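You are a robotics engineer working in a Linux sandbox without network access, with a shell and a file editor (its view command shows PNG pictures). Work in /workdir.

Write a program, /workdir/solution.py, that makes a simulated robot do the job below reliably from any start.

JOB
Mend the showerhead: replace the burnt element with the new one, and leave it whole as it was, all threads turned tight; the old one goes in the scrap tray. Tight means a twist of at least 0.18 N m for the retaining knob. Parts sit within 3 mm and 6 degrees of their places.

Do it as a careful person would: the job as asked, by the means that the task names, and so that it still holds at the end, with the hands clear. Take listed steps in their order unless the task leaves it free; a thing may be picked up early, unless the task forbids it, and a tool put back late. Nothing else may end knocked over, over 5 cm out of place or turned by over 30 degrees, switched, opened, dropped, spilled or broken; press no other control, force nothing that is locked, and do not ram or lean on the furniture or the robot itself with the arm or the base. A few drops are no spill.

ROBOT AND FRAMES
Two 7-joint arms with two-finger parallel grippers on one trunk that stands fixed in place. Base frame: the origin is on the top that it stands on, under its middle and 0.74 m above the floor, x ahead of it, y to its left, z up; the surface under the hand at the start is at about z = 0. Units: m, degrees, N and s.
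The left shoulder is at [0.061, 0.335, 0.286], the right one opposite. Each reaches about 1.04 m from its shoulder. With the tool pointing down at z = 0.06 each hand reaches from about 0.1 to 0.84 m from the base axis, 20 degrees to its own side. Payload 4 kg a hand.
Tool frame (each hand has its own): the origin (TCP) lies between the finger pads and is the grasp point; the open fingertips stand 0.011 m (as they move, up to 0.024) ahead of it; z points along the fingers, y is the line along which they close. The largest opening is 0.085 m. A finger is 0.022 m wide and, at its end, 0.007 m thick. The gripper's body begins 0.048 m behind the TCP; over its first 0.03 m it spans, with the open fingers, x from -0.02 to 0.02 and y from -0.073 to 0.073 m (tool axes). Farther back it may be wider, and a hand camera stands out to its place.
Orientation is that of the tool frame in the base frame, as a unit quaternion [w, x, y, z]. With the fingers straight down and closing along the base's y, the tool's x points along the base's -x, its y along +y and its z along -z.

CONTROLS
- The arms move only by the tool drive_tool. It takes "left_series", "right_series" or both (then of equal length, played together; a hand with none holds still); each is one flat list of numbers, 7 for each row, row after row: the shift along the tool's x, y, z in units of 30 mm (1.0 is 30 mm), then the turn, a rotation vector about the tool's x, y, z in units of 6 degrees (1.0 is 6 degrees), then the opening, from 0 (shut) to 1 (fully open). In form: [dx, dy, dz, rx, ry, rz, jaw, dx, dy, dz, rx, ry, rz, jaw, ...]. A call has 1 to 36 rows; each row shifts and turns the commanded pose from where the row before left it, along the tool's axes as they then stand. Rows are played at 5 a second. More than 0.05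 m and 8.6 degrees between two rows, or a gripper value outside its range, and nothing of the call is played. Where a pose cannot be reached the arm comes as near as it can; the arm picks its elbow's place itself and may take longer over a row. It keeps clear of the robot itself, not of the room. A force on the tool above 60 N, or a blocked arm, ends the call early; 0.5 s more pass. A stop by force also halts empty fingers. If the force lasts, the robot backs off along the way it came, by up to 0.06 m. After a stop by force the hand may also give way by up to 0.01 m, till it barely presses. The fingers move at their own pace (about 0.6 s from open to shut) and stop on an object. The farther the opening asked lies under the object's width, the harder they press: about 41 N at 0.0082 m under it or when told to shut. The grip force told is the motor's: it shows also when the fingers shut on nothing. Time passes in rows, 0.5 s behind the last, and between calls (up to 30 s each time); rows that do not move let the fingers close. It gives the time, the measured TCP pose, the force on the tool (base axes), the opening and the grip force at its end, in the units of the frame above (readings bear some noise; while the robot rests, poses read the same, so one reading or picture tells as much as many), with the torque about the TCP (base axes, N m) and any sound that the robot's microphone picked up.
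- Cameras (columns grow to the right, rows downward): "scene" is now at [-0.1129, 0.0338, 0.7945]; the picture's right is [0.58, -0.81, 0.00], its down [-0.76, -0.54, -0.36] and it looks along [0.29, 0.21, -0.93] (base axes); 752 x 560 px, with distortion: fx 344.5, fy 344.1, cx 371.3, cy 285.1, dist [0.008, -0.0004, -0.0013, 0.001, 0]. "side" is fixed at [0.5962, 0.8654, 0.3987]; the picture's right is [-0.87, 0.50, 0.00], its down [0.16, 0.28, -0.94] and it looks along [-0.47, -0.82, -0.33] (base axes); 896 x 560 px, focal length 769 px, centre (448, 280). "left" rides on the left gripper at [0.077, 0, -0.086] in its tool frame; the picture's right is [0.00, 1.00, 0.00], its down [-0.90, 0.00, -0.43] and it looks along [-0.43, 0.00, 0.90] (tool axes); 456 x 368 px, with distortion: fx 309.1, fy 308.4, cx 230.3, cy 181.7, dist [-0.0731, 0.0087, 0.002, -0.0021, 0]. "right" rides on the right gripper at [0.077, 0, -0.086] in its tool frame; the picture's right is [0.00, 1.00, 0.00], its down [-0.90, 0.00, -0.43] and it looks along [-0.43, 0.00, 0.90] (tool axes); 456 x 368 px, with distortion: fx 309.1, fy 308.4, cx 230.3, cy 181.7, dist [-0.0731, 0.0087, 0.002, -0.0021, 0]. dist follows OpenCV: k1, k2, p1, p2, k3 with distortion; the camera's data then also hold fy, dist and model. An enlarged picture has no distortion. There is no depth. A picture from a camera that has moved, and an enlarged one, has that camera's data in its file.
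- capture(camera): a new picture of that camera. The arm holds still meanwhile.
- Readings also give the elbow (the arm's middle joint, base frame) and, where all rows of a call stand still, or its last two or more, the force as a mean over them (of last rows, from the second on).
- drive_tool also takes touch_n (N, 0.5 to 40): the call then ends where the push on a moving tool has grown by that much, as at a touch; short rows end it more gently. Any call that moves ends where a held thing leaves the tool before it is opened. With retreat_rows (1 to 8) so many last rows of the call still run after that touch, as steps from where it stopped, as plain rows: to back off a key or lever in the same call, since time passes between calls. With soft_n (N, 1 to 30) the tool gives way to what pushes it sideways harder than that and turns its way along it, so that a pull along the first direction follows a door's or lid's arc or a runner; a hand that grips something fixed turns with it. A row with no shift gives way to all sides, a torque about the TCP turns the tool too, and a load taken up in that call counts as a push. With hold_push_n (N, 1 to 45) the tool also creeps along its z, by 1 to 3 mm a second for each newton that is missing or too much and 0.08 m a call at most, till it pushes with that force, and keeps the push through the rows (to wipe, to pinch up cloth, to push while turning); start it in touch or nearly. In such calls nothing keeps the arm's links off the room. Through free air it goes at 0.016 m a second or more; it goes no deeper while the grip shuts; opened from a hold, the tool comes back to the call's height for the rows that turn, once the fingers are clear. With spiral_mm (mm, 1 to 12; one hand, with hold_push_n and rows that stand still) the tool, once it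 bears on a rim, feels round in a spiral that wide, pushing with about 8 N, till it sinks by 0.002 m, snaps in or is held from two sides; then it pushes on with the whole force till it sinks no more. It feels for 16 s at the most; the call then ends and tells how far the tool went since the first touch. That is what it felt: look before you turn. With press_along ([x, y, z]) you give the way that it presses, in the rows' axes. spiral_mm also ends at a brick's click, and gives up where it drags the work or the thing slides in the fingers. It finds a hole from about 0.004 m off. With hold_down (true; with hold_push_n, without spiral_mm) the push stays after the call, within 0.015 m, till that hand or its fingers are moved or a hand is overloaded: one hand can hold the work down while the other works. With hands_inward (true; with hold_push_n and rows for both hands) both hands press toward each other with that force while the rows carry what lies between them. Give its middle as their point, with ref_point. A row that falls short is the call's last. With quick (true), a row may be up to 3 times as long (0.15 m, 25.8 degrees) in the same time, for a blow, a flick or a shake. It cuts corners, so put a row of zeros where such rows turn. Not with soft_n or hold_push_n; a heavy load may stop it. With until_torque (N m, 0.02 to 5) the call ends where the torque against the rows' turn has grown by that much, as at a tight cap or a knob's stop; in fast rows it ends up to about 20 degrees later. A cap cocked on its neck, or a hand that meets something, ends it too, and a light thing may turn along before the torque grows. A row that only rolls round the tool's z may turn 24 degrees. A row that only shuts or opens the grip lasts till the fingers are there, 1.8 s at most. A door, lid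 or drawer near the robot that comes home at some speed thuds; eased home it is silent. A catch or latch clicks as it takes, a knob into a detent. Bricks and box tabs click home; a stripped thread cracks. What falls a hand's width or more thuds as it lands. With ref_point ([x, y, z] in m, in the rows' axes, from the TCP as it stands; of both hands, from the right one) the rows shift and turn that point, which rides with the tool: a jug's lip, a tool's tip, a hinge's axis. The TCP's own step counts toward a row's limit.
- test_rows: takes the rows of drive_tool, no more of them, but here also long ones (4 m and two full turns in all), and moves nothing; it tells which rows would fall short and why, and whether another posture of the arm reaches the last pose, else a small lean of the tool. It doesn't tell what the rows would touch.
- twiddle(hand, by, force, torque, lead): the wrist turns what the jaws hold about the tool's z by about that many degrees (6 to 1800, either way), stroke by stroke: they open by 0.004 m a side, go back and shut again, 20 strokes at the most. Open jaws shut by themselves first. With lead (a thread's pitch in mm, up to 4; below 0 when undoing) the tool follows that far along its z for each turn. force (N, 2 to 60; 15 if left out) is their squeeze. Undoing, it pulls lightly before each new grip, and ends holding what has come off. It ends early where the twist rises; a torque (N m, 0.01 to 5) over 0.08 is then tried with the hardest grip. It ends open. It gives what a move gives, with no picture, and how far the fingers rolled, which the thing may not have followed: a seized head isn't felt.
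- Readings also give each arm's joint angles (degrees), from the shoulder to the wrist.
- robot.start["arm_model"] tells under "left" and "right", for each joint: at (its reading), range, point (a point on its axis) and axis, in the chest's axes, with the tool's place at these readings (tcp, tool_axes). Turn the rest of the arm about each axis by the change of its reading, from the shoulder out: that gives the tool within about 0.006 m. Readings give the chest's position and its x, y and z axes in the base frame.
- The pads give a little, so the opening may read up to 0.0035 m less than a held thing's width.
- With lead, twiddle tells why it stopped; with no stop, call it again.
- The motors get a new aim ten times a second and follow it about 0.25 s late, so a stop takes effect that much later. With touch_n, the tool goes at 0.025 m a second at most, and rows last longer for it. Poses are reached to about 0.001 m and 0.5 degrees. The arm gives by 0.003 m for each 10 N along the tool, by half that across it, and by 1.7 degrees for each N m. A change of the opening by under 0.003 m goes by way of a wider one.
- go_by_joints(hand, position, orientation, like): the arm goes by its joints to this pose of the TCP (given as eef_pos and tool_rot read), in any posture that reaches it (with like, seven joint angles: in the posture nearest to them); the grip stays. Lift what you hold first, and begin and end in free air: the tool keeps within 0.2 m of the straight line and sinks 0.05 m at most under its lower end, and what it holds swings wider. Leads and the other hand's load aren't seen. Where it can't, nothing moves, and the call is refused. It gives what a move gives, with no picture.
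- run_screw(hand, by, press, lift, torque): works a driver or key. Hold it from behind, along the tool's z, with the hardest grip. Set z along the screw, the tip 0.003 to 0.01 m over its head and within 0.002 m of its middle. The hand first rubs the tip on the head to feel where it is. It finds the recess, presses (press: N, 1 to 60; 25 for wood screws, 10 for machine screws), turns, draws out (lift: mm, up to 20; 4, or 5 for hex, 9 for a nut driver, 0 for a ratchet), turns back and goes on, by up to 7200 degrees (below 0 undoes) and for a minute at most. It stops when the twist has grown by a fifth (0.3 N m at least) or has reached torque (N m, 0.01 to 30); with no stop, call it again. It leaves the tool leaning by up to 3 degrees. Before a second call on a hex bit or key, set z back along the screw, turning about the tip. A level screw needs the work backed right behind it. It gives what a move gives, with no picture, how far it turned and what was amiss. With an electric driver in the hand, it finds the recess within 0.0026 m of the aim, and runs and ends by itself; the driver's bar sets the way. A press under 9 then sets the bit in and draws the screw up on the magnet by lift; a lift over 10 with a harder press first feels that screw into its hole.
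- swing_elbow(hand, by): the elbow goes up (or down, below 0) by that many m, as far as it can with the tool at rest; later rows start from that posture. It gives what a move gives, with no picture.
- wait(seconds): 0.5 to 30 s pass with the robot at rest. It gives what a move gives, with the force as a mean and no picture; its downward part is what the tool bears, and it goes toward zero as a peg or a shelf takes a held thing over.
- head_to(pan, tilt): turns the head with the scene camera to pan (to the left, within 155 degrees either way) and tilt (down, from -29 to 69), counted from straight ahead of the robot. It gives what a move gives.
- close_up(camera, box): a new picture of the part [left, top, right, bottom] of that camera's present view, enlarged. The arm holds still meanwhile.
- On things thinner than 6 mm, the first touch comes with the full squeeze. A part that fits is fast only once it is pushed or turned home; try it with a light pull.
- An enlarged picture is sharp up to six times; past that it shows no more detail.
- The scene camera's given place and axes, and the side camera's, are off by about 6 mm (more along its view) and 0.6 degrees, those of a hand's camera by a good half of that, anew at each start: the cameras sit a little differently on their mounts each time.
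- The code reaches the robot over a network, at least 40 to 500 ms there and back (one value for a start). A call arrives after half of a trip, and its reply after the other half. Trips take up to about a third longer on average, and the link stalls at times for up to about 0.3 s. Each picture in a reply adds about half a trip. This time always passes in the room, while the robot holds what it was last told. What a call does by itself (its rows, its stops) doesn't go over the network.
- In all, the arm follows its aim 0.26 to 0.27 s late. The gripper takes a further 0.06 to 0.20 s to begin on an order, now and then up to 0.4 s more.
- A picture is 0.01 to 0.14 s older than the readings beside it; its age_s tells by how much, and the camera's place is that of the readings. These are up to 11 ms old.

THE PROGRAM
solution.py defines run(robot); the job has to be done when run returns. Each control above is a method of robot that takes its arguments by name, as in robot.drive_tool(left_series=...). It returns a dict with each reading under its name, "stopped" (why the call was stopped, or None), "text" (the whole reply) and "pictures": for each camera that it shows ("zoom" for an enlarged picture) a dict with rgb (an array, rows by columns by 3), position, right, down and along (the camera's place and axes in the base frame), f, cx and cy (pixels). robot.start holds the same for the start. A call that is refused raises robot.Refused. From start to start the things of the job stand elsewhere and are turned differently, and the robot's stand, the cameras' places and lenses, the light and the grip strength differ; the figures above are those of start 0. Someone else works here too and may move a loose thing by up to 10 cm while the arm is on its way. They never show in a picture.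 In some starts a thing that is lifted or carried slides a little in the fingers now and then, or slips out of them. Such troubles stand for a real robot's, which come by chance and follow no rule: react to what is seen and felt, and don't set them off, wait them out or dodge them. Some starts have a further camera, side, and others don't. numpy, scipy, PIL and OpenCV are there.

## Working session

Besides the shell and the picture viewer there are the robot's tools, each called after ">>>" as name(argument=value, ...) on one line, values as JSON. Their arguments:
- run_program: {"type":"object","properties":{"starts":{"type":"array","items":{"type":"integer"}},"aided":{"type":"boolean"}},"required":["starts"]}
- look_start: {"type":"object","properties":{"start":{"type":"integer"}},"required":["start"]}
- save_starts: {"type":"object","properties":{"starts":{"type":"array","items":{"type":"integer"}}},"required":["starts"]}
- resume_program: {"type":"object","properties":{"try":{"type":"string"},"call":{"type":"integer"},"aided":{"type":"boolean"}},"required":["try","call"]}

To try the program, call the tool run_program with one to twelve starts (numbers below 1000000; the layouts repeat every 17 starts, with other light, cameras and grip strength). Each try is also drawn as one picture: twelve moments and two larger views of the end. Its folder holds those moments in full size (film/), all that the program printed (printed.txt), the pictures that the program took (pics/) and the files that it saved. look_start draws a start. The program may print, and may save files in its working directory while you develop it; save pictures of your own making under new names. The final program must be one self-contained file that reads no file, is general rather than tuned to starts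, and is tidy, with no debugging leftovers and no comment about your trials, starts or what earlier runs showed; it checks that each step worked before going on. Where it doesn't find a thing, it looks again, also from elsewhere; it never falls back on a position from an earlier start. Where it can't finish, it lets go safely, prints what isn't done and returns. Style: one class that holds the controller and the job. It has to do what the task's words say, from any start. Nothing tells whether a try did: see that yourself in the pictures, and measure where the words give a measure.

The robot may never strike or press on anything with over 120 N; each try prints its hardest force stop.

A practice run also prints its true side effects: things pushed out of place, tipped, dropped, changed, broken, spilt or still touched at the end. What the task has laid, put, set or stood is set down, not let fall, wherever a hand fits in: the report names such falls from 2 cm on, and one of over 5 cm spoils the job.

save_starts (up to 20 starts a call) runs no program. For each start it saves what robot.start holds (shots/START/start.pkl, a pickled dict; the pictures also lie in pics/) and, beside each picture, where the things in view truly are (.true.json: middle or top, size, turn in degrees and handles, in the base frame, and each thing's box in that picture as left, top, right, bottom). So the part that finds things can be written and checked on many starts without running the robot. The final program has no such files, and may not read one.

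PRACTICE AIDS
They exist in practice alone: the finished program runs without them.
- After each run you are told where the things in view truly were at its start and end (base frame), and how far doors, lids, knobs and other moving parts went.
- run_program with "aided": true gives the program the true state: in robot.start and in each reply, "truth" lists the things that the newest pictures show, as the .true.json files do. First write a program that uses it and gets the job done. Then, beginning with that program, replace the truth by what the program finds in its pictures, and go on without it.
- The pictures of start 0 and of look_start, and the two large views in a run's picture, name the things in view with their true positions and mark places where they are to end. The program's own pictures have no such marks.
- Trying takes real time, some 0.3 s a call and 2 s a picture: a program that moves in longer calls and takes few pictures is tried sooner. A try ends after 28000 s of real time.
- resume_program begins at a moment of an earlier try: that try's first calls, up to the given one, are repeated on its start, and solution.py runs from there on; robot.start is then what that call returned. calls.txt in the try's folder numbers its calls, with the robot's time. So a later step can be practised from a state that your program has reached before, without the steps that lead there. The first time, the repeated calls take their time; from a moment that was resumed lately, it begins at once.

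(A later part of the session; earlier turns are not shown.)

```bash
cd /workdir; cat src/a_head.py src/b_arm.py
```

```text
"""Mend the showerhead: swap its burnt element for the new one and build it up again.

One hand (the worker) takes the parts off the rod, sets them on free places of the
table and puts them back. The other hand (the holder) steadies the showerhead by its
pipe while the knob is turned and while the burnt element is pulled.

A pose is [x, y, z, yaw, tilt]: the TCP, the turn about the vertical (180 puts the
hand's camera on the side away from the robot; it is never wrapped) and the lean about
the line along which the fingers close. Lengths are in m, angles in degrees.
"""
import copy
import itertools
from functools import partial
from types import SimpleNamespace

import cv2
import numpy as np
from scipy import ndimage, optimize
from scipy.spatial.distance import cdist

HANDS = ("left", "right")
OTHER = {"left": "right", "right": "left"}
SIDE = {"left": 1.0, "right": -1.0}
UP = np.array([0.0, 0.0, 1.0])
FULL_OPENING = 0.085
MAX_ROWS = 36
TRAVEL_HEIGHT = 0.15          # fingertips and loads pass over the showerhead at this height
HOVER_HEIGHT = 0.20           # the TCP waits and looks over the rod at this height
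ELBOW_CHOICES = (0.0, 0.10, -0.10, 0.20)      # how far the elbow may be put to the outer side
GRASP_TILTS = (0.0, 15.0, -15.0, 30.0, -30.0, 40.0, -40.0)
TRAY_TILTS = (0.0, 10.0, -10.0, 20.0, -20.0)
TURNING_TILTS = (50.0, -40.0, 60.0, -30.0)    # from these the hand can make a quarter turn
TILT_RANGE = (-48.0, 68.0)
LOWEST_GRIP = 0.028           # the fingertips clear the table with the TCP at this height
LOOK_HEIGHT = 0.13            # of the TCP, for a close look at a fallen part
MOST_TILT = 10.0              # a part that leans more in the fingers is set down and taken anew
MOST_SLIDE = 0.015            # how far a part can slide down in the fingers and still be held
FINGER_ROOM = 0.015           # how much wider than a part the fingers open
TRIES = 5                     # for each step of the job
SHOULDER_ROOM = 0.086         # a hand that goes up or down keeps this far from the other arm's column
TIP_AHEAD = 0.0235            # from the TCP to the fingertips

# Balls (x, y, z, radius) that cover a hand, in its tool frame, and the camera post.
HAND_BALLS = np.array([
    [0, 0.023, 0.008, 0.015], [0, -0.023, 0.008, 0.015],
    [0, 0.034, -0.024, 0.022], [0, -0.034, -0.024, 0.022],
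    [0, 0.040, -0.058, 0.026], [0, -0.040, -0.058, 0.026],
    [0, 0, -0.088, 0.042], [0, 0, -0.130, 0.044], [-0.034, 0, -0.102, 0.030],
    [0.050, 0, -0.112, 0.022], [0.085, 0, -0.097, 0.027],
    [0.052, 0.024, -0.160, 0.026], [0.052, -0.024, -0.160, 0.026],
    [0, 0, -0.180, 0.046], [0, 0, -0.240, 0.046]])
POST_BALLS = np.array(
    [[0, 0, 0.025, 0.055], [0.030, 0, 0.080, 0.042], [-0.030, 0, 0.080, 0.042]]
    + [[-0.26 * (z - 0.09), 0, z, 0.032] for z in np.arange(0.13, 0.80, 0.05)])

# Poses (x, y, z, turn, tilt) from which the left hand looks at the table; the right one mirrors them.
SURVEYS = (
    ((0.40, 0.36, 0.38, 0.0, 12.0), (0.38, 0.11, 0.38, 0.0, 15.0), (0.25, 0.12, 0.38, 0.0, 12.0)),
    ((0.30, 0.62, 0.36, 70.0, 10.0), (0.33, 0.40, 0.36, -30.0, 0.0), (0.30, 0.20, 0.36, 30.0, 0.0),
     (0.22, 0.00, 0.36, -50.0, 10.0), (0.14, 0.10, 0.36, -80.0, 0.0)))

# The map of the table: its corner, cell size and cells, and the heights that it tells apart.
MAP_CORNER = np.array([-0.10, -0.60])
MAP_CELL = 0.005
MAP_SHAPE = (170, 260)
MAP_LEVELS = np.array([0.012, 0.025, 0.04, 0.055, 0.07, 0.09, 0.11, 0.135, 0.16, 0.19, 0.225, 0.27])
OPEN_LEVELS = np.array([0.0, 0.012, 0.025, 0.04, 0.055])
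CLUTTER_HEIGHT = 0.07
TRAY_HEIGHT = 0.024
TRAY_FLOOR = 0.004
LEAFLET_FROM = 0.36
LEAFLET_SLOPE = 1.4
LEAFLET_HEIGHT = 0.27

# The showerhead's pipe and thread.
PIPE_HEIGHT = 0.022
PIPE_END = 0.127
PIPE_GRIP = (0.085, 0.030)    # the holder's TCP: distance from the rod, height
PIPE_APPROACH = 0.13
PIPE_WIDTH = 0.024
PIPE_OPENING = 0.051
HOLDER_WAY = 0.28             # this far from the rod, the holder is low over the table
MOST_SHIFT = 0.036            # how far the showerhead may be slid from where it was found, to make room
ROD_TOP = 0.128
THREAD_START = 0.1235         # the height of the knob's foot where the thread takes
SEAT_TOLERANCE = 0.003
KNOB_TOLERANCE = 0.0055       # the knob's ribs blur its height in a picture
PITCH = 0.00125
MOST_TURNS = 11.0
ROLL_STEP = 12.0
THREAD_TURN = 32.0            # the thread takes within this turn
THREAD_SEARCHES = ((0.0016, 5), (0.003, 8))      # radius and number of the places tried round the rod's middle
ROD_SEARCH = 0.002 * np.array([[0, 0], [0, 0], [1, 0], [-1, 0], [0, 1], [0, -1]])      # the same for the other parts
SEATING_TORQUE = 0.22
LAST_TURN = 12.0              # the knob is tightened by three such turns
TIGHT_TORQUE = 0.22

COVERS = ("rose", "strainer", "chamber")      # what lies between the knob and the element, from the top

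# The parts. radius, height: outline; seat: height of the foot on the showerhead;
# grip: TCP above the foot; width: between the pads.
PARTS = {
    "knob": SimpleNamespace(radius=0.016, height=0.018, seat=0.116, grip=0.027, width=0.032),
    "rose": SimpleNamespace(radius=0.055, height=0.050, seat=0.066, grip=0.063, width=0.032),
    "strainer": SimpleNamespace(radius=0.043, height=0.016, seat=0.082, grip=0.029, width=0.022),
    "chamber": SimpleNamespace(radius=0.024, height=0.052, seat=0.030, grip=0.058, width=0.048),
    "burnt element": SimpleNamespace(radius=0.016, height=0.044, seat=0.030, grip=0.054, width=0.032),
    "new element": SimpleNamespace(radius=0.016, height=0.044, seat=0.030, grip=0.054, width=0.032),
}

# Colours, counted from that of the table: the logs of red and of blue over green, their tolerance,
# and the least and the most of the log of green.
COLOURS = {
    "table": (0.0, 0.0, 0.09, -0.65, 1.0), "nearly table": (0.0, 0.0, 0.16, -0.9, 1.0),
    "blue": (-0.24, 0.28, 0.22, -1.2, 1.0),
    "pale": (0.22, -0.12, 0.14, -0.45, 2.0), "grey": (0.17, -0.06, 0.11, -0.8, 0.6),
    "dark": (0.3, -0.12, 0.25, -3.0, -0.2),
    "red": (1.02, -0.2, 0.26, -2.0, 1.0), "yellow": (0.43, -1.25, 0.28, -2.0, 1.0)}
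GOOD_FIT = 0.5                # for a thing at its expected place
SURE_FIT = 0.66               # for a thing found anywhere
FALLEN_FIT = 0.45             # for the merit of a part that may lie in any way
CAMERA_DOUBT = [-0.012, -0.006, 0.0, 0.006, 0.012]      # how far off in height things may seem before calibration
HELD_LEANS = (0.0, -3.0, 3.0, -7.0, 7.0, -12.0, 12.0, -18.0, 18.0)      # the knob is too low to show a lean
TILT_DOUBT = 0.05             # a held part counts as tipped only if that fits this much better

# What the things look like. sections: (z, radius, z, radius) of the solid pieces, from the foot up;
# rings: (z, radius) of the edges; face: (z, inner and outer radius) of a top face of the given colour.
SHAPES = {
    "knob": SimpleNamespace(
        sections=[(0.0, 0.0158, 0.015, 0.0158)], rings=[(0.0, 0.0158), (0.015, 0.0158), (0.018, 0.0119)],
        face=(0.018, 0.002, 0.011), colour="blue"),
    "rose": SimpleNamespace(
        sections=[(0.0, 0.055, 0.033, 0.0537), (0.038, 0.016, 0.050, 0.016)],
        rings=[(0.0, 0.055), (0.033, 0.0537), (0.050, 0.016), (0.050, 0.0048)],
        face=(0.038, 0.027, 0.043), colour="pale", dots=(0.038, np.array([0.023, 0.031, 0.039, 0.046]))),
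    "strainer": SimpleNamespace(
        sections=[(0.0, 0.043, 0.004, 0.043), (0.004, 0.011, 0.016, 0.011)],
        rings=[(0.004, 0.043), (0.016, 0.011), (0.016, 0.0052)], face=(0.004, 0.016, 0.040), colour="grey"),
    "chamber": SimpleNamespace(
        sections=[(0.0, 0.024, 0.052, 0.024)], rings=[(0.0, 0.024), (0.052, 0.024), (0.052, 0.0058)],
        face=(0.052, 0.010, 0.020), colour="blue"),
    "burnt element": SimpleNamespace(
        sections=[(0.0, 0.016, 0.044, 0.016)], rings=[(0.0, 0.016), (0.044, 0.016), (0.044, 0.005)],
        face=(0.044, 0.008, 0.013), colour="dark"),
    "new element": SimpleNamespace(
        sections=[(0.0, 0.016, 0.005, 0.016), (0.005, 0.015, 0.030, 0.015), (0.030, 0.016, 0.044, 0.016)],
        rings=[(0.0, 0.016), (0.030, 0.016), (0.044, 0.016), (0.044, 0.005)],
        face=(0.044, 0.008, 0.013), colour="pale"),
    "body": SimpleNamespace(
        sections=[(0.0, 0.055, 0.030, 0.055), (0.030, 0.004, 0.1265, 0.004)],
        rings=[(0.066, 0.055), (0.066, 0.050), (0.128, 0.003)], face=(0.066, 0.0515, 0.0535), colour="pale"),
    "pipe": SimpleNamespace(
        sections=[(0.055, 0.012, 0.099, 0.012), (0.099, 0.015, 0.115, 0.015)],
        rings=[(0.099, 0.015), (0.115, 0.015)]),
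}

# The parts that can topple, with the edges (z, radius) that tell their ends apart.
END_MARKS = {"knob": [(0.0, 0.0045), (0.018, 0.0119)], "chamber": [(0.0, 0.022), (0.052, 0.0058)],
             "burnt element": [(0.005, 0.016)], "new element": [(0.005, 0.016)]}


class Mender:
    """The controller of both arms and the job that they do."""

    def __init__(self, robot):
        self.robot = robot
        self.state = dict(robot.start)
        self.arms = {hand: self.read_arm_model(hand) for hand in HANDS}
        self.aim, self.sent = {}, {}
        for hand in HANDS:
            self.adopt_reading(hand, near_yaw=0.0)
        self.jaw = {hand: 1.0 for hand in HANDS}
        self.held = {hand: None for hand in HANDS}
        self.lenses = {hand: self.read_lens(hand) for hand in HANDS}
        self.mount = {}               # correction of each calibrated hand camera
        self.table_colour = {}
        self.ground = np.zeros(MAP_SHAPE)
        self.open_at = np.zeros((len(OPEN_LEVELS), *MAP_SHAPE), bool)
        self.covered, self.in_tray = np.zeros((2, *MAP_SHAPE), bool)
        self.loose = {}               # where the parts stand that are off the showerhead
        self.fallen = {}              # the axes of the parts that have to be seen upright again
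        self.lost = None              # the hand that a part has left, and the part's name
        self.stack = ["burnt element", "chamber", "strainer", "rose", "knob"]
        self.parked_yaw = {}
        self.rod = self.pipe = self.tray = None
        self.found_at = None          # where the rod was before the hands came near it
        self.worker = self.rod_yaw = None
        self.hold = None              # the plan by which the pipe is being held

    # ------------------------------------------------------------------ geometry

    @staticmethod
    def turn(vector):
        """The rotation matrix of a rotation vector (radians)."""
        return cv2.Rodrigues(np.asarray(vector, float))[0]

    @staticmethod
    def turn_vector(matrix):
        return cv2.Rodrigues(np.ascontiguousarray(matrix))[0].ravel()

    @staticmethod
    def heading(angle):
        return np.array([np.cos(np.radians(angle)), np.sin(np.radians(angle))])

    @staticmethod
    def bearing(vector):
        return np.degrees(np.arctan2(vector[1], vector[0]))

    @staticmethod
    def wrap(angle):
        return (angle + 180.0) % 360.0 - 180.0

    def tool_axes(self, pose):
        yaw, tilt = np.radians(pose[3:])
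        return self.turn([0, 0, yaw]) @ np.diag([-1.0, 1.0, -1.0]) @ self.turn([0, tilt, 0])

    @staticmethod
    def raised(pose, height):
        return np.array([pose[0], pose[1], height, pose[3], pose[4]])

    @staticmethod
    def line(start, end, step=0.045, turn=8.0):
        """The poses of the rows that lead from start to end."""
        change = np.asarray(end, float) - start
        count = max(np.linalg.norm(change[:3]) / step, np.hypot(*change[3:]) / turn)
        count = int(np.ceil(count - 1e-6))
        return [start + change * (k + 1) / count for k in range(count)]

    # ----------------------------------------------------------------- arm model

    def read_arm_model(self, hand):
        model = self.robot.start["arm_model"][hand]
        chest = np.array(self.robot.start["chest position"])
        axes = np.array(model["axis"])
        points = np.array(model["point"]) + chest
        return SimpleNamespace(
            at=np.radians(model["at"]), range=np.radians(model["range"]), points=points,
            axes=axes / np.linalg.norm(axes, axis=1, keepdims=True), base=points[0, :2],
            tcp=np.array(model["tcp"]) + chest, tool=np.array(model["tool_axes"]).T)

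    def joints(self, hand):
        return np.radians(self.state[hand + "_joint angles"])

    def chain(self, hand, joints):
        """Points and axes of the joints, the TCP and the tool's axes."""
        arm = self.arms[hand]
        rotation, shift = np.eye(3), np.zeros(3)
        points, axes = np.empty((7, 3)), np.empty((7, 3))
        for k in range(7):
            points[k] = rotation @ arm.points[k] + shift
            axes[k] = rotation @ arm.axes[k]
            step = self.turn(axes[k] * (joints[k] - arm.at[k]))
            rotation, shift = step @ rotation, step @ (shift - points[k]) + points[k]
        return points, axes, rotation @ arm.tcp + shift, rotation @ arm.tool

    @staticmethod
    def outward(hand, points):
        """The level direction from the line of shoulder and wrist to the outer side of an arm."""
        side = SIDE[hand] * np.cross(UP, points[5] - points[1])
        return side / np.linalg.norm(side)

    def elbow_offset(self, hand, joints):
        points = self.chain(hand, joints)[0]
        return self.outward(hand, points) @ (points[3] - points[1])

    def solve(self, hand, joints, pose, elbow_out=None):
        """The joints at a pose, reached with the least motion, as the arm does it; else None.

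        With elbow_out, the elbow is put that far to the outer side of the arm.
        """
        wanted = self.tool_axes(pose)
        for _ in range(5 if elbow_out is None else 25):
            points, axes, tcp, tool = self.chain(hand, joints)
            error = np.r_[pose[:3] - tcp, self.turn_vector(wanted @ tool.T)]
            jacobian = np.vstack([np.cross(axes, tcp - points).T, axes.T])
            if elbow_out is not None:
                outward = self.outward(hand, points)
                error = np.r_[error, elbow_out - outward @ (points[3] - points[1])]
                lever = np.cross(axes, points[3] - points) @ outward * (np.arange(7) < 3)
                jacobian = np.vstack([jacobian, lever])
            if np.abs(error).max() < 1e-3:
                low, high = self.arms[hand].range.T
                margin = np.radians([4, 4, 4, 2, 4, 4, 6])
                bent = joints[3] > np.radians(18)
                return joints if bent and np.all((joints > low + margin) & (joints < high - margin)) else None
            damped = jacobian @ jacobian.T + 1e-5 * np.eye(len(error))
            joints = joints + np.clip(jacobian.T @ np.linalg.solve(damped, error), -0.3, 0.3)
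        return None

    def trace(self, hand, joints, poses):
        """The joints at each of the poses, or None if one of them is out of reach."""
        postures = []
        for pose in poses:
            joints = self.solve(hand, joints, pose)
            if joints is None:
                return None
            postures.append(joints)
        return postures

    @staticmethod
    def rest_pose(hand):
        return np.array([0.34, 0.56 * SIDE[hand], 0.30, 180.0 + 40.0 * SIDE[hand], 0.0])

    def facing_out(self, hand, place):
        """The yaw at which the wrist is in the middle of its range."""
        return 180.0 + self.bearing(np.asarray(place[:2]) - self.arms[hand].base)

    def posture(self, hand, pose, elbow_out=0.0):
        """The joints at a pose with the elbow up, or that far to the outer side; else None."""
        yaw = self.facing_out(hand, pose)
        joints = np.radians([SIDE[hand] * (180.0 - yaw), 25.0, 0.0, 95.0, 0.0, 60.0, SIDE[hand] * (yaw - pose[3])])
        for out in np.linspace(0.0, elbow_out, 1 + int(np.ceil(abs(elbow_out) / 0.05))):
            joints = None if joints is None else self.solve(hand, joints, pose, out)
        return joints

    def balls(self, hand, joints):
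        """Balls that cover an arm: its column (4), upper arm (7), forearm (6), hand and load (1)."""
        points, _, tcp, tool = self.chain(hand, joints)
        column = [[*points[0, :2], z, 0.05] for z in (0.04, 0.10, 0.16, 0.22)]
        upper = np.c_[np.linspace(points[1], points[3], 7), [0.068, 0.062, 0.055, 0.048, 0.048, 0.055, 0.062]]
        fore = np.c_[np.linspace(points[3], points[5], 7)[1:], [0.05, 0.045, 0.042, 0.042, 0.048, 0.055]]
        tool_balls = np.c_[tcp + HAND_BALLS[:, :3] @ tool.T, HAND_BALLS[:, 3]]
        load = [*(tcp + 0.02 * tool[:, 2]), PARTS[self.held[hand].name].radius if self.held[hand] else 0.0]
        return np.vstack([column, upper, fore, tool_balls, load])

    @staticmethod
    def gap(first, second):
        return (cdist(first[:, :3], second[:, :3]) - first[:, 3:] - second[:, 3]).min()

    def robot_gap(self, balls, other):
        """How far an arm keeps from its own column, the camera post and the other arm."""
        return min(self.gap(balls[16:], balls[:8]), self.gap(balls[4:], POST_BALLS), self.gap(balls[4:], other))

    # ------------------------------------------------------------ map of the table

    @staticmethod
    def map_points():
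        cells = np.stack(np.indices(MAP_SHAPE), axis=-1)
        return MAP_CORNER + MAP_CELL * cells

    @staticmethod
    def map_cells(points):
        cells = np.rint((np.asarray(points)[..., :2] - MAP_CORNER) / MAP_CELL).astype(int)
        cells = np.clip(cells, 0, np.array(MAP_SHAPE) - 1)
        return cells[..., 0], cells[..., 1]

    @staticmethod
    def depth(cells):
        """For each of these cells, the distance from their edge."""
        return ndimage.distance_transform_edt(cells) * MAP_CELL

    def showerhead_distance(self, length=PIPE_END):
        """For each cell, the distance from the rod and from a line of this length along the pipe."""
        offset = self.map_points() - self.rod
        along = np.clip(offset @ self.heading(self.pipe), 0.0, length)
        from_pipe = np.linalg.norm(offset - along[..., None] * self.heading(self.pipe), axis=-1)
        return np.linalg.norm(offset, axis=-1), from_pipe

    def heights(self, without=()):
        """How high things stand on the table, apart from those named."""
        heights = self.ground.copy()
        if "clutter" in without:
            heights[(heights <= CLUTTER_HEIGHT) & ~self.in_tray] = 0.0
        if self.rod is not None and "showerhead" not in without:
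            from_rod, from_pipe = self.showerhead_distance()
            for inside, height in ((from_pipe < 0.016, 0.04), (from_rod < 0.057, 0.11), (from_rod < 0.018, 0.135)):
                heights[inside] = np.maximum(heights[inside], height)
        for name, place in self.loose.items():
            if name not in without:
                inside = np.linalg.norm(self.map_points() - place[:2], axis=-1) < PARTS[name].radius + 0.002
                heights[inside] = np.maximum(heights[inside], PARTS[name].height)
        return heights

    def room(self, without=()):
        """For each level and cell, the distance to the nearest thing that reaches up to that level."""
        heights = self.heights(without)
        below = np.r_[0.0, MAP_LEVELS[:-1]]
        fields = [cv2.distanceTransform((heights <= level).astype(np.uint8), cv2.DIST_L2, 5) for level in below]
        return np.minimum(np.array(fields), 1000.0) * MAP_CELL

    def room_gap(self, room, balls):
        rows, columns = self.map_cells(balls)
        above = np.maximum(balls[:, 2] - MAP_LEVELS[:, None], 0.0)
        return (np.hypot(room[:, rows, columns], above) - balls[:, 3]).min()

    # -------------------------------------------------------------------- motion

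    def call(self, control, **arguments):
        reply = getattr(self.robot, control)(**arguments)
        self.state.update(reply)
        return reply

    def measured(self, hand):
        """The TCP and the tool's axes as they read."""
        w, *vector = self.state[hand + "_tool_rot"]
        length = np.linalg.norm(vector)
        axes = self.turn(np.array(vector) * 2.0 * np.arctan2(length, w) / max(length, 1e-9))
        return np.array(self.state[hand + "_eef_pos"]), axes

    def adopt_reading(self, hand, near_yaw):
        tcp, axes = self.measured(hand)
        yaw = near_yaw + self.wrap(self.bearing(axes[:, 1]) - 90.0 - near_yaw)
        tilt = np.degrees(np.arctan2(axes[2, 0], -axes[2, 2]))
        self.aim[hand] = np.r_[tcp, yaw, tilt]
        self.sent[hand] = (tcp, axes)

    def series(self, hand, poses, jaws):
        """The rows for drive_tool that lead through the poses."""
        tcp, axes = self.sent[hand]
        rows = []
        for pose, jaw in zip(poses, jaws):
            next_axes = self.tool_axes(pose)
            turn = np.degrees(self.turn_vector(axes.T @ next_axes))
            rows += [*(axes.T @ (pose[:3] - tcp) / 0.03), *(turn / 6.0), jaw]
            tcp, axes = pose[:3], next_axes
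        return [round(float(value), 6) for value in rows]

    def drive(self, hand, poses, jaws=None, **options):
        """Play the poses. Tell whether a touch or torque that was asked for ended them early."""
        jaws = [self.jaw[hand]] * len(poses) if jaws is None else jaws
        for first in range(0, len(poses), MAX_ROWS):
            some, some_jaws = poses[first:first + MAX_ROWS], jaws[first:first + MAX_ROWS]
            start = self.aim[hand]
            reply = self.call("drive_tool", **{hand + "_series": self.series(hand, some, some_jaws)}, **options)
            self.jaw[hand] = some_jaws[-1]
            short = "out of reach" in reply["text"]
            if not reply["stopped"] and not short:
                self.aim[hand] = np.array(some[-1])
                self.sent[hand] = (self.aim[hand][:3].copy(), self.tool_axes(some[-1]))
                continue
            asked = not short and "asked" in reply["stopped"]
            if asked and "touch_n" in options and self.adopt_touch(hand, start, some[-1]):
                return True
            joints_turn = [self.wrap(pose[3] - self.bearing(self.measured(hand)[1][:, 1]) + 90.0) for pose in some]
            self.adopt_reading(hand, near_yaw=some[int(np.argmin(np.abs(joints_turn)))][3])
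            if not asked:
                raise RuntimeError(f"the {hand} arm was stopped: {reply['stopped'] or 'out of reach'}")
            return True
        return False

    def adopt_touch(self, hand, start, end):
        """After a touch, the commanded pose lies on the line of the rows, as far as the tool got."""
        length = np.linalg.norm(end[:3] - start[:3])
        if length < 1e-4:
            return False
        share = (self.measured(hand)[0] - start[:3]) @ (end[:3] - start[:3]) / length ** 2
        self.aim[hand] = start + (end - start) * share
        self.sent[hand] = (self.aim[hand][:3].copy(), self.tool_axes(self.aim[hand]))
        return True

    def move(self, hand, pose, step=0.045, still=0, **options):
        return self.drive(hand, self.line(self.aim[hand], pose, step) + [np.array(pose)] * still, **options)

    def move_to_height(self, hand, height, step=0.045, still=0, **options):
        return self.move(hand, self.raised(self.aim[hand], height), step, still, **options)

    def ease_down(self, hand, pose):
        """Come down to a pose in free air, at the end in short rows, and learn how far the hand has drifted."""
        above = self.raised(pose, pose[2] + 0.012)
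        self.drive(hand, self.line(self.aim[hand], above, step=0.03) + self.line(above, pose, step=0.002))
        self.sent[hand] = (self.measured(hand)[0], self.sent[hand][1])

    def set_jaw(self, hand, opening):
        self.drive(hand, [self.aim[hand]] * 2, [min(opening / FULL_OPENING, 1.0)] * 2)
        return self.state[hand + "_width"]

    def mean_force(self, hand):
        return np.array(self.state.get(hand + "_mean force") or self.state[hand + "_force"])

    def go_by_joints(self, hand, pose, joints):
        yaw, tilt = np.radians(pose[3:]) / 2.0 + [0.0, np.pi / 2.0]
        orientation = [np.cos(yaw) * np.cos(tilt), -np.sin(yaw) * np.sin(tilt),
                       np.cos(yaw) * np.sin(tilt), np.sin(yaw) * np.cos(tilt)]
        try:
            reply = self.call("go_by_joints", hand=hand, position=pose[:3].tolist(),
                              orientation=[float(value) for value in orientation], like=np.degrees(joints).tolist())
        except self.robot.Refused:
            return False
        self.adopt_reading(hand, near_yaw=pose[3])
        if reply["stopped"] or np.linalg.norm(self.aim[hand][:3] - pose[:3]) > 0.01:
            raise RuntimeError(f"the {hand} arm was stopped on its way: {reply['stopped']}")
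        self.aim[hand] = np.array(pose)
        self.sent[hand] = (pose[:3].copy(), self.tool_axes(pose))
        return True
```

```bash
cd /workdir; cat src/c_plan.py src/d_see.py
```

```text
    # ------------------------------------------------------------------ planning

    def other_arm(self, hand):
        return self.balls(OTHER[hand], self.joints(OTHER[hand]))

    def travel_height(self, hand):
        held = self.held[hand]
        return TRAVEL_HEIGHT + (PARTS[held.name].grip + 0.005 if held else TIP_AHEAD)

    def is_clear(self, hand, postures, other, room=None):
        covers = [self.balls(hand, posture) for posture in postures]
        return (all(self.robot_gap(balls, other) > 0.003 for balls in covers)
                and (room is None or all(self.room_gap(room, balls[11:-1]) > 0.003 for balls in covers)))

    def is_relaxed(self, hand, joints):
        """Whether the elbow is about upward and the upper arm not twisted far."""
        return abs(self.elbow_offset(hand, joints)) < 0.17 and abs(joints[2]) < np.radians(95.0)

    def in_reach(self, hand, poses):
        """Ask the robot whether the arm gets through these poses."""
        some = poses[::-(len(poses) // MAX_ROWS + 1)][::-1]
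        rows = self.series(hand, some, [self.jaw[hand]] * len(some))
        return "fall short" not in self.robot.test_rows(**{hand + "_series": rows})["text"]

    def route(self, hand, goal, onward):
        """The poses of a way up, over the table and down to the goal from which the hand can go onward; else None."""
        start, base, top = self.aim[hand], self.arms[hand].base, self.travel_height(hand)
        room, other = self.room(), self.other_arm(hand)
        above_start, above_goal = self.raised(start, max(start[2], top)), self.raised(goal, max(goal[2], top))
        if np.linalg.norm(goal[:2] - start[:2]) < 0.02 and np.abs(goal[3:] - start[3:]).max() < 1.0:
            above_start, above_goal = (self.raised(pose, max(start[2], goal[2])) for pose in (start, goal))
            room = None
        middle = (above_start + above_goal) / 2.0
        wide = np.r_[base + 0.38 * self.heading(self.bearing(middle[:2] - base)), middle[2:]]
        for detour in ([], [wide], [middle + [0.08, 0.0, 0.04, 0.0, 0.0]]):
            corners = [above_start, *detour, above_goal]
            rise, sink = self.line(start, above_start), self.line(above_goal, goal)
            level = sum((self.line(a, b) for a, b in zip(corners, corners[1:])), [])
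            if level:
                rise, level = rise + rise[-1:], level + (level[-1:] if sink else [])
            poses = rise + level + sink
            whole_way = poses + self.line(goal, onward)
            postures = self.trace(hand, self.joints(hand), whole_way)
            if postures == [] or (
                    postures and self.is_relaxed(hand, postures[-1]) and self.is_clear(hand, postures, other)
                    and self.is_clear(hand, postures[len(rise):len(rise) + len(level)], other, room)
                    and self.in_reach(hand, whole_way)):
                return poses
        return None

    def travel_by_joints(self, hand, goal, onward, elbows):
        """Go to the goal from high above, with the elbow at the first of the given offsets that suits."""
        top = self.travel_height(hand) + 0.06
        above_goal, other = self.raised(goal, max(goal[2], top)), self.other_arm(hand)
        down = self.line(above_goal, goal)
        whole_way = [above_goal, *down, *self.line(goal, onward)]
        for elbow_out in elbows:
            joints = self.posture(hand, above_goal, elbow_out)
            postures = None if joints is None else self.trace(hand, joints, whole_way)
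            if postures and self.is_clear(hand, postures, other):
                start = self.aim[hand]
                stretched = self.trace(hand, self.joints(hand), self.line(start, self.raised(start, top))) is None
                self.move_to_height(hand, max(start[2], self.travel_height(hand) if stretched else top))
                if self.go_by_joints(hand, above_goal, joints):
                    self.drive(hand, down + [goal])
                    return True
        return False

    def try_travel(self, hand, goal, onward):
        """Go to the goal, in a posture from which the hand can go on to the pose onward. Tell if there was a way."""
        poses = self.route(hand, goal, onward)
        if poses is None:
            return self.travel_by_joints(hand, goal, onward, ELBOW_CHOICES)
        self.drive(hand, poses + poses[-1:])
        return True

    def travel(self, hand, goal, onward=None):
        if not self.try_travel(hand, goal, goal if onward is None else onward):
            raise RuntimeError(f"the {hand} hand has no free way to {np.round(goal[:2], 2)}")

    def go_to_rest(self, hand):
        rest = self.rest_pose(hand)
        if np.linalg.norm(self.aim[hand] - rest) > 0.01 and not self.travel_by_joints(hand, rest, rest, [0.0]):
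            self.travel(hand, rest)

    def best_pose(self, hand, choices, room):
        """Of pairs of a cost and a pose, the cheapest that the hand can get down to, with room to spare; else None."""
        other = self.balls(OTHER[hand], self.posture(OTHER[hand], self.rest_pose(OTHER[hand])))
        fixed = np.vstack([other, POST_BALLS, self.balls(hand, self.joints(hand))[:5]])
        ranked = []
        for cost, pose in choices:
            axes = self.tool_axes(pose)
            balls = np.c_[pose[:3] + HAND_BALLS[:, :3] @ axes.T, HAND_BALLS[:, 3]]
            reach = np.linalg.norm(pose[:3] - 0.3095 * axes[:, 2] - self.arms[hand].points[1])
            beside = np.linalg.norm(balls[2:, :2] - self.arms[OTHER[hand]].base, axis=1) - balls[2:, 3]
            gap = min(self.room_gap(room, balls), self.gap(balls, fixed) - 0.006, beside.min() - SHOULDER_ROOM)
            if 0.255 < reach < 0.72 and gap > 0.0 and (balls[2:, 2] - balls[2:, 3]).min() > 0.004:
                ranked.append((cost + 60.0 * max(0.025 - gap, 0.0), len(ranked), pose))
        for cost, _, pose in sorted(ranked)[:15]:
            high = self.raised(pose, max(pose[2], TRAVEL_HEIGHT + 0.07))
            for elbow_out in ELBOW_CHOICES:
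                joints = self.posture(hand, high, elbow_out)
                postures = None if joints is None else self.trace(hand, joints, [high] + self.line(high, pose))
                if postures and self.is_clear(hand, postures, other):
                    return cost, pose
        return None

    def pose_choices(self, hand, place, height, like=None, tilts=(0.0,)):
        """Poses over a place with their costs: best is a relaxed wrist, or a yaw like the given one."""
        middle = self.facing_out(hand, place)
        like = middle + 20.0 * SIDE[hand] if like is None else like
        return [(abs(yaw - like) / 90.0 + abs(tilt) / 15.0, np.array([*place[:2], height, yaw, tilt]))
                for yaw in like + 15.0 * np.arange(-24, 25) if abs(yaw - middle) < 168.0 for tilt in tilts]

    def over_rod(self, hand, like=None):
        """The pose in which a hand hovers over the rod and can go on down to the element; else None."""
        lowest = PARTS["burnt element"].seat + PARTS["burnt element"].grip
        found = self.best_pose(hand, self.pose_choices(hand, self.rod, lowest, like), self.room(["showerhead"]))
        return None if found is None else self.raised(found[1], HOVER_HEIGHT)

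    def pipe_pose(self, lean, back=0.0):
        pose = np.array([*(self.rod + PIPE_GRIP[0] * self.heading(self.pipe)), PIPE_GRIP[1], self.pipe + 180.0, -lean])
        pose[:3] -= back * self.tool_axes(pose)[:, 2]
        return pose

    def roll_sweep(self, hand, joints, pose, room, other):
        """For each yaw that the worker can take over the rod: its balls when hovering, at knob and at element."""
        heights = [HOVER_HEIGHT] + [PARTS[name].seat + PARTS[name].grip for name in ("knob", "burnt element")]
        middle = self.facing_out(hand, pose)
        sweep = {}
        for way in (1, -1):
            turned = joints
            for steps in itertools.count(0 if way > 0 else 1):
                yaw = pose[3] + way * steps * ROLL_STEP
                postures = self.trace(hand, turned, [np.array([*self.rod, z, yaw, 0.0]) for z in heights])
                if postures is None or abs(yaw - middle) > 190.0:
                    break
                turned = postures[0]
                covers = [self.balls(hand, posture) for posture in postures]
                if self.robot_gap(covers[0], other) < 0.003:
                    break
                sweep[way * steps] = (yaw, covers, [self.room_gap(room, balls[17:-1]) for balls in covers])
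        return [sweep[key] for key in sorted(sweep)]

    def plan_hold(self, worker, joints, pose):
        """How the other hand best holds the pipe while the worker, hovering in this posture, works at the rod."""
        holder = OTHER[worker]
        room, solid_room = self.room(["showerhead"]), self.room(["showerhead", "clutter"])
        resting = self.posture(holder, self.rest_pose(holder))
        sweep = self.roll_sweep(worker, joints, pose, room, self.balls(holder, resting))
        if not sweep:
            return None
        yaws = np.array([yaw for yaw, _, _ in sweep])
        plans = []
        for elbow_out, lean in itertools.product((0.0, 0.10, 0.17, 0.22, 0.26), (36.0, 30.0, 25.0)):
            near = self.pipe_pose(lean, PIPE_APPROACH)
            high = self.raised(near, TRAVEL_HEIGHT + TIP_AHEAD + 0.06)
            entry = self.posture(holder, high, elbow_out)
            inward = None if entry is None else self.trace(
                holder, entry, self.line(high, near) + self.line(near, self.pipe_pose(lean)))
            if inward is None:
                continue
            way_in = [self.balls(holder, posture) for posture in [*np.linspace(resting, entry, 8), *inward]]
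            if any(self.robot_gap(balls, POST_BALLS) < 0.003 or self.room_gap(solid_room, balls[11:-1]) < -0.012
                   for balls in way_in):
                continue
            table_gap = min(self.room_gap(room, balls[11:-1]) for balls in way_in)
            holding, way_in = way_in[-1], np.vstack(way_in)
            gaps = np.array([[min(self.robot_gap(balls, other), free + 0.01)
                              for balls, other, free in zip(covers, (way_in, holding, holding), frees)]
                             for _, covers, frees in sweep])
            runs, count = ndimage.label(gaps[:, 1] > 0.008)
            for run in range(1, count + 1):
                inside = np.flatnonzero(runs == run)
                waiting = np.minimum(gaps[inside].min(axis=1), 0.03) - 2e-5 * np.abs(yaws[inside] - pose[3])
                wait = inside[np.argmax(waiting)]
                while len(inside) > 21 or (len(inside) > 13 and gaps[inside[[0, -1]], 1].min() < 0.016):
                    ends = inside[[0, -1]]
                    worth = np.minimum(gaps[ends, 1], 0.04) - 1e-5 * np.abs(yaws[ends] - yaws[wait]) + (ends == wait)
                    inside = inside[1:] if worth[0] < worth[1] else inside[:-1]
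                stroke = yaws[inside[-1]] - yaws[inside[0]]
                if stroke >= 60.0 and waiting.max() > 0.004:
                    score = (min(stroke, 200.0) / 100.0 + 40.0 * waiting.max() + 60.0 * min(table_gap, 0.012)
                             + 20.0 * min(gaps[inside, 1].min(), 0.025) - 1.5 * elbow_out)
                    plans.append(SimpleNamespace(score=score, holder=holder, elbow_out=elbow_out, lean=lean,
                                                 wait_yaw=yaws[wait], stroke=(yaws[inside[0]], yaws[inside[-1]])))
        return max(plans, key=lambda plan: plan.score, default=None)

    def hold_merit(self, worker):
        """How well the hands could work together with this one at the rod; minus infinity if not at all."""
        hover = self.over_rod(worker)
        joints = None if hover is None else self.posture(worker, hover)
        plan = None if joints is None else self.plan_hold(worker, joints, hover)
        return plan.score if plan else -np.inf

    def room_merit(self, rod, loose):
        """The same for the better worker, if the rod and the loose parts stood at these places."""
        imagined = copy.copy(self)
        imagined.rod, imagined.loose = rod, loose
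        return max(map(imagined.hold_merit, HANDS))

    # ------------------------------------------------------------------ pictures

    def read_lens(self, hand):
        """Where a hand's camera sits in the tool frame, and the size of its pictures."""
        picture = self.robot.start["pictures"][hand]
        tcp, tool = self.measured(hand)
        return SimpleNamespace(
            origin=tool.T @ (np.array(picture["position"]) - tcp), focal=picture["f"],
            axes=tool.T @ np.c_[picture["right"], picture["down"], picture["along"]],
            centre=np.array([picture["cx"], picture["cy"]]), size=np.array(picture["rgb"].shape[1::-1], float))

    def make_view(self, hand, picture):
        """A picture without distortion. Its camera's place follows from the tool's reading and the calibration."""
        lens, (tcp, tool) = self.lenses[hand], self.measured(hand)
        focal = np.array([picture["f"], picture.get("fy", picture["f"])], float)
        centre = np.array([picture["cx"], picture["cy"]], float)
        rgb = np.ascontiguousarray(picture["rgb"]).astype(np.float32)
        if picture.get("dist") is not None:
            matrix = np.array([[focal[0], 0, centre[0]], [0, focal[1], centre[1]], [0, 0, 1]])
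            maps = cv2.initUndistortRectifyMap(matrix, np.array(picture["dist"], float), None, matrix,
                                               rgb.shape[1::-1], cv2.CV_32FC1)
            rgb = cv2.remap(rgb, *maps, cv2.INTER_LINEAR, borderMode=cv2.BORDER_REPLICATE)
        log = np.log(cv2.GaussianBlur(rgb, (0, 0), 0.7) + 12.0)
        across, along = cv2.Sobel(log, -1, 1, 0) / 8.0, cv2.Sobel(log, -1, 0, 1) / 8.0
        tensor = np.dstack([(across ** 2 - along ** 2).sum(2), (2 * across * along).sum(2),
                            (across ** 2 + along ** 2).sum(2)])
        tensor = cv2.GaussianBlur(tensor, (0, 0), 1.0)
        view = SimpleNamespace(
            hand=hand, rgb=rgb, log=log, focal=focal, centre=centre, edges=tensor[..., :2] / (tensor[..., 2:] + 6e-4),
            given=(tcp + tool @ lens.origin, tool @ lens.axes), tool=(tcp, tool), width=self.state[hand + "_width"])
        self.remount(view, self.mount.get(hand, np.zeros(6)))
        return view

    def remount(self, view, mount):
        origin, axes = view.given
        view.origin, view.axes = origin + axes @ mount[:3], axes @ self.turn(mount[3:])

    def capture(self, hand):
        return self.make_view(hand, self.call("capture", camera=hand)["pictures"][hand])

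    def close_up(self, hand, point, radius):
        """An enlarged picture of what lies within radius of a point, as far as the camera sees it."""
        lens = self.lenses[hand]
        tcp, tool = self.measured(hand)
        local = lens.axes.T @ (tool.T @ (point - tcp) - lens.origin)
        half = lens.size * np.clip(lens.focal * radius / local[2] / lens.size[1], 0.12, 0.5)
        middle = np.clip(lens.centre + lens.focal * local[:2] / local[2], half, lens.size - half)
        box = [int(round(value)) for value in (*(middle - half), *(middle + half))]
        return self.make_view(hand, self.call("close_up", camera=hand, box=box)["pictures"]["zoom"])

    @staticmethod
    def project(view, points):
        local = (points - view.origin) @ view.axes
        return view.centre + view.focal * local[..., :2] / np.maximum(local[..., 2:], 1e-3)

    @staticmethod
    def on_plane(view, pixels, point, normal=UP):
        rays = np.c_[(pixels - view.centre) / view.focal, np.ones(len(pixels))] @ view.axes.T
        return view.origin + rays * (((point - view.origin) @ normal) / (rays @ normal))[:, None]

    @staticmethod
    def sample(image, pixels):
        """The image at the pixels (any leading axes), zero outside it."""
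        flat = pixels.reshape(-1, 2).astype(np.float32)
        grid = np.resize(flat, (len(flat) // 1024 + 1, 1024, 2))
        values = cv2.remap(image, grid, None, cv2.INTER_LINEAR, borderValue=0)
        return values.reshape(-1, *image.shape[2:])[:len(flat)].reshape(*pixels.shape[:-1], *image.shape[2:])

    @staticmethod
    def in_picture(view, pixels):
        return np.all((pixels > 2.0) & (pixels < np.array(view.rgb.shape[1::-1]) - 3.0), axis=-1)

    # -------------------------------------------------------- outlines of things

    @staticmethod
    def across(axis):
        first = np.cross(axis, [0.0, 1.0, 0.0] if abs(axis[1]) < 0.9 else [1.0, 0.0, 0.0])
        first /= np.linalg.norm(first)
        return first, np.cross(axis, first)

    @staticmethod
    def solids(name, foot, axis=UP):
        """The cylinders (foot, axis, length, radius) of a thing, which hide what lies behind them."""
        return [(foot + low * axis, axis, high - low, min(r_low, r_high))
                for low, r_low, high, r_high in SHAPES[name].sections]

    @staticmethod
    def fingers(view):
        tcp, tool = view.tool
        return [(tcp + tool @ [x, side * (view.width / 2 + y), z], tool[:, 2], TIP_AHEAD - z - short, radius)
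                for side in (1, -1)
                for x, y, z, short, radius in ((0.0065, 0.004, -0.02, 0.0, 0.006), (-0.0065, 0.004, -0.02, 0.0, 0.006),
                                               (0.0, 0.005, -0.02, 0.0, 0.006), (0.0, 0.016, -0.07, 0.02, 0.016))]

    def visible(self, view, points, solids):
        shown = self.in_picture(view, self.project(view, points))
        rays = view.origin - points
        for foot, axis, length, radius in solids:
            height, rise = (points - foot) @ axis, rays @ axis + 1e-9
            offset, drift = points - foot - np.outer(height, axis), rays - np.outer(rise, axis)
            a, b = (drift ** 2).sum(1) + 1e-12, (offset * drift).sum(1)
            root = np.sqrt(np.maximum(b ** 2 - a * ((offset ** 2).sum(1) - (radius - 0.0004) ** 2), 0.0))
            ends = np.sort([(0.0004 - height) / rise, (length - 0.0004 - height) / rise], axis=0)
            enter = np.maximum(np.maximum((-b - root) / a, ends[0]), 0.0)
            shown &= enter >= np.minimum((-b + root) / a, ends[1])
        return shown

    def outline(self, view, name, foot, axis, hiders=(), rings=None):
        """Points on the visible edges of a thing, or on these rings alone, and the ways that the edges run there."""
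        first, second = self.across(axis)
        points, ways = [], []
        for height, radius in rings or SHAPES[name].rings:
            angles = np.linspace(0.0, 2.0 * np.pi, int(14 + 900 * radius), endpoint=False)[:, None]
            points.append(foot + height * axis + radius * (np.cos(angles) * first + np.sin(angles) * second))
            ways.append(np.cos(angles) * second - np.sin(angles) * first)
        eye = view.origin - foot
        distance = np.hypot(eye @ first, eye @ second)
        for low, r_low, high, r_high in [] if rings else SHAPES[name].sections:
            if high - low > 0.014 and distance > 1.3 * r_low:
                shares = np.linspace(0.15, 0.85, int((high - low) / 0.005))[:, None]
                for side in (1, -1):
                    angle = np.arctan2(eye @ second, eye @ first) + side * np.arccos(r_low / distance)
                    out = np.cos(angle) * first + np.sin(angle) * second
                    way = (high - low) * axis + (r_high - r_low) * out
                    points.append(foot + low * axis + r_low * out + shares * way)
                    ways.append(np.tile(way / np.linalg.norm(way), (len(shares), 1)))
        points, ways = np.vstack(points), np.vstack(ways)
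        shown = self.visible(view, points, [*self.solids(name, foot, axis), *self.fingers(view), *hiders])
        return points[shown], ways[shown]

    def edge_normals(self, view, points, ways):
        pixels = self.project(view, points)
        tangent = self.project(view, points + 1e-4 * ways) - pixels
        tangent /= np.linalg.norm(tangent, axis=-1, keepdims=True) + 1e-12
        return pixels, tangent[..., ::-1] * [1.0, -1.0]

    def edge_support(self, view, points, ways):
        """For each point, how well an edge of the picture runs along its way: 1 at best, 0 by chance."""
        pixels, normals = self.edge_normals(view, points, ways)
        doubled = np.stack([normals[..., 0] ** 2 - normals[..., 1] ** 2, 2.0 * normals.prod(-1)], axis=-1)
        return (self.sample(view.edges, pixels) * doubled).sum(-1)

    def edge_matches(self, view, points, ways, reach):
        """For outline points, the pixels of the nearest clear edge within reach (m), across the outline."""
        pixels, normals = self.edge_normals(view, points, ways)
        reach = max(reach * view.focal[0] / np.linalg.norm(points.mean(0) - view.origin), 1.6)
        steps = np.arange(-np.ceil(reach) - 1.0, np.ceil(reach) + 1.1, 0.5)
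        profile = self.sample(view.rgb, pixels[:, None] + steps[:, None] * normals[:, None])
        slope = ndimage.gaussian_filter1d(profile, 1.5, axis=1, order=1, mode="nearest")
        slope = np.linalg.norm(slope, axis=2) / (profile.mean((1, 2))[:, None] + 12.0)
        peak = (slope[:, 1:-1] >= slope[:, :-2]) & (slope[:, 1:-1] > slope[:, 2:])
        liking = peak * np.sqrt(slope[:, 1:-1]) * np.exp(-0.5 * (steps[1:-1] / reach) ** 2)
        best, rows = liking.argmax(1) + 1, np.arange(len(points))
        before, here, after = (slope[rows, best + k] for k in (-1, 0, 1))
        offset = steps[best] + 0.25 * (after - before) / np.maximum(2.0 * here - before - after, 1e-6)
        found = (liking.max(1) > 0.0) & (here > 0.008)
        weights = np.minimum(here / 0.04, 1.0)
        return points[found], normals[found], (pixels + offset[:, None] * normals)[found], weights[found]

    def dot_matches(self, view, name, foot, axis, hiders, reach):
        """The same for the spray holes of the rose, each against the ring that it belongs to."""
        height, radii = SHAPES[name].dots
        middle = foot + height * axis
        size = 0.0012 * view.focal[0] / np.linalg.norm(middle - view.origin)
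        grey = view.rgb.mean(2)
        near, far = (cv2.GaussianBlur(grey, (0, 0), k * size) for k in (0.7, 2.0))
        dark = (far - near) / (far + 12.0)
        peaks = (dark == ndimage.maximum_filter(dark, int(4 * size) | 1)) & (dark > 0.05)
        v, u = np.array(np.nonzero(peaks[1:-1, 1:-1])) + 1
        pixels = np.c_[u, v].astype(float)
        for k, (before, after) in enumerate(((dark[v, u - 1], dark[v, u + 1]), (dark[v - 1, u], dark[v + 1, u]))):
            pixels[:, k] += 0.5 * (after - before) / np.maximum(2.0 * dark[v, u] - before - after, 1e-6)
        out = self.on_plane(view, pixels, middle, axis) - middle
        distance = np.linalg.norm(out, axis=1, keepdims=True)
        ring = radii[np.abs(distance - radii).argmin(1)][:, None]
        points = middle + out * ring / distance
        keep = (np.abs(distance - ring)[:, 0] < reach + 0.0004) & self.visible(
            view, points, [*self.solids(name, foot, axis), *self.fingers(view), *hiders])
        normals = self.edge_normals(view, points, np.cross(axis, out / distance))[1]
        return points[keep], normals[keep], pixels[keep], np.full(keep.sum(), 3.0)

    def matches(self, view, name, foot, axis, hiders, reach):
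        points, ways = self.outline(view, name, foot, axis, hiders)
        if len(points) < 12:
            return None
        found = [self.edge_matches(view, points, ways, reach)]
        if hasattr(SHAPES[name], "dots"):
            found.append(self.dot_matches(view, name, foot, axis, hiders, reach))
        return [np.concatenate(column) for column in zip(*found)]

    def fit(self, view, name, foot, axis, freedom, hiders=()):
        """Move a thing's outline onto the picture's edges.

        The rows of freedom are the shifts and turns about the foot (six numbers) that are to be expected.
        Gives the foot, the axis, the share of the outline that was met and the number of its points in view.
        """
        freedom = np.array(freedom, float)
        total = np.zeros(len(freedom))
        for reach in (0.002, 0.0015, 0.001, 0.0006, 0.0005):
            found = self.matches(view, name, foot, axis, hiders, reach)
            if found is None or len(found[0]) < 10:
                return SimpleNamespace(foot=foot, axis=axis, score=0.0, points=0)
            points, normals, targets, weights = found
            pixels = self.project(view, points)
            error = ((targets - pixels) * normals).sum(1)
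            jacobian = np.array([((self.project(view, points + 0.01 * (row[:3] + np.cross(row[3:], points - foot)))
                                   - pixels) * normals).sum(1) / 0.01 for row in freedom]).T
            spread = max(0.35 * reach * view.focal[0] / np.linalg.norm(foot - view.origin), 0.5)
            step = np.zeros(len(freedom))
            for _ in range(5):
                trust = weights / (1.0 + ((error - jacobian @ step) / spread) ** 2) ** 2
                step = np.linalg.solve(jacobian.T @ (jacobian * trust[:, None]) + np.eye(len(step)),
                                       jacobian.T @ (trust * error) - total)
            total += step
            foot, axis = foot + step @ freedom[:, :3], self.turn(step @ freedom[:, 3:]) @ axis
        points, ways = self.outline(view, name, foot, axis, hiders)
        score = self.edge_support(view, points, ways).mean() if len(points) else 0.0
        return SimpleNamespace(foot=foot, axis=axis, score=score, points=len(points))

    def search(self, view, name, foot, axis, shifts, hiders=()):
        """The shift of a thing at which its outline agrees best with the picture, and that agreement."""
        points, ways = self.outline(view, name, foot, axis, hiders)
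        if len(points) < 12:
            return shifts[0], 0.0
        scores = self.edge_support(view, points + shifts[:, None], ways).mean(1)
        return shifts[scores.argmax()], scores.max()

    @staticmethod
    def grid(reach, step, first=(1.0, 0.0, 0.0), second=(0.0, 1.0, 0.0)):
        marks = np.arange(-reach, reach + step / 2, step)
        return np.array([a * np.array(first) + b * np.array(second) for a in marks for b in marks])

    def fit_standing(self, view, name, foot, reach, hiders, rises):
        """Find an upright thing within reach of a place, or of those that lie this much higher on the line of sight."""
        sight = foot + SHAPES[name].face[0] * UP - view.origin
        shifts = self.grid(reach, max(1.6 * np.linalg.norm(sight) / view.focal[0], reach / 30.0))
        freedom = np.eye(3, 6) * [[0.01], [0.01], [0.003 if len(rises) > 1 else 0.0003]]
        starts = [foot + rise * sight / sight[2] for rise in rises]
        starts = [start + self.search(view, name, start, UP, shifts, hiders)[0] for start in starts]
        return max((self.fit(view, name, start, UP, freedom, hiders) for start in starts), key=self.merit)

    @staticmethod
    def merit(found):
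        return found.score * found.points / (found.points + 20.0)
```

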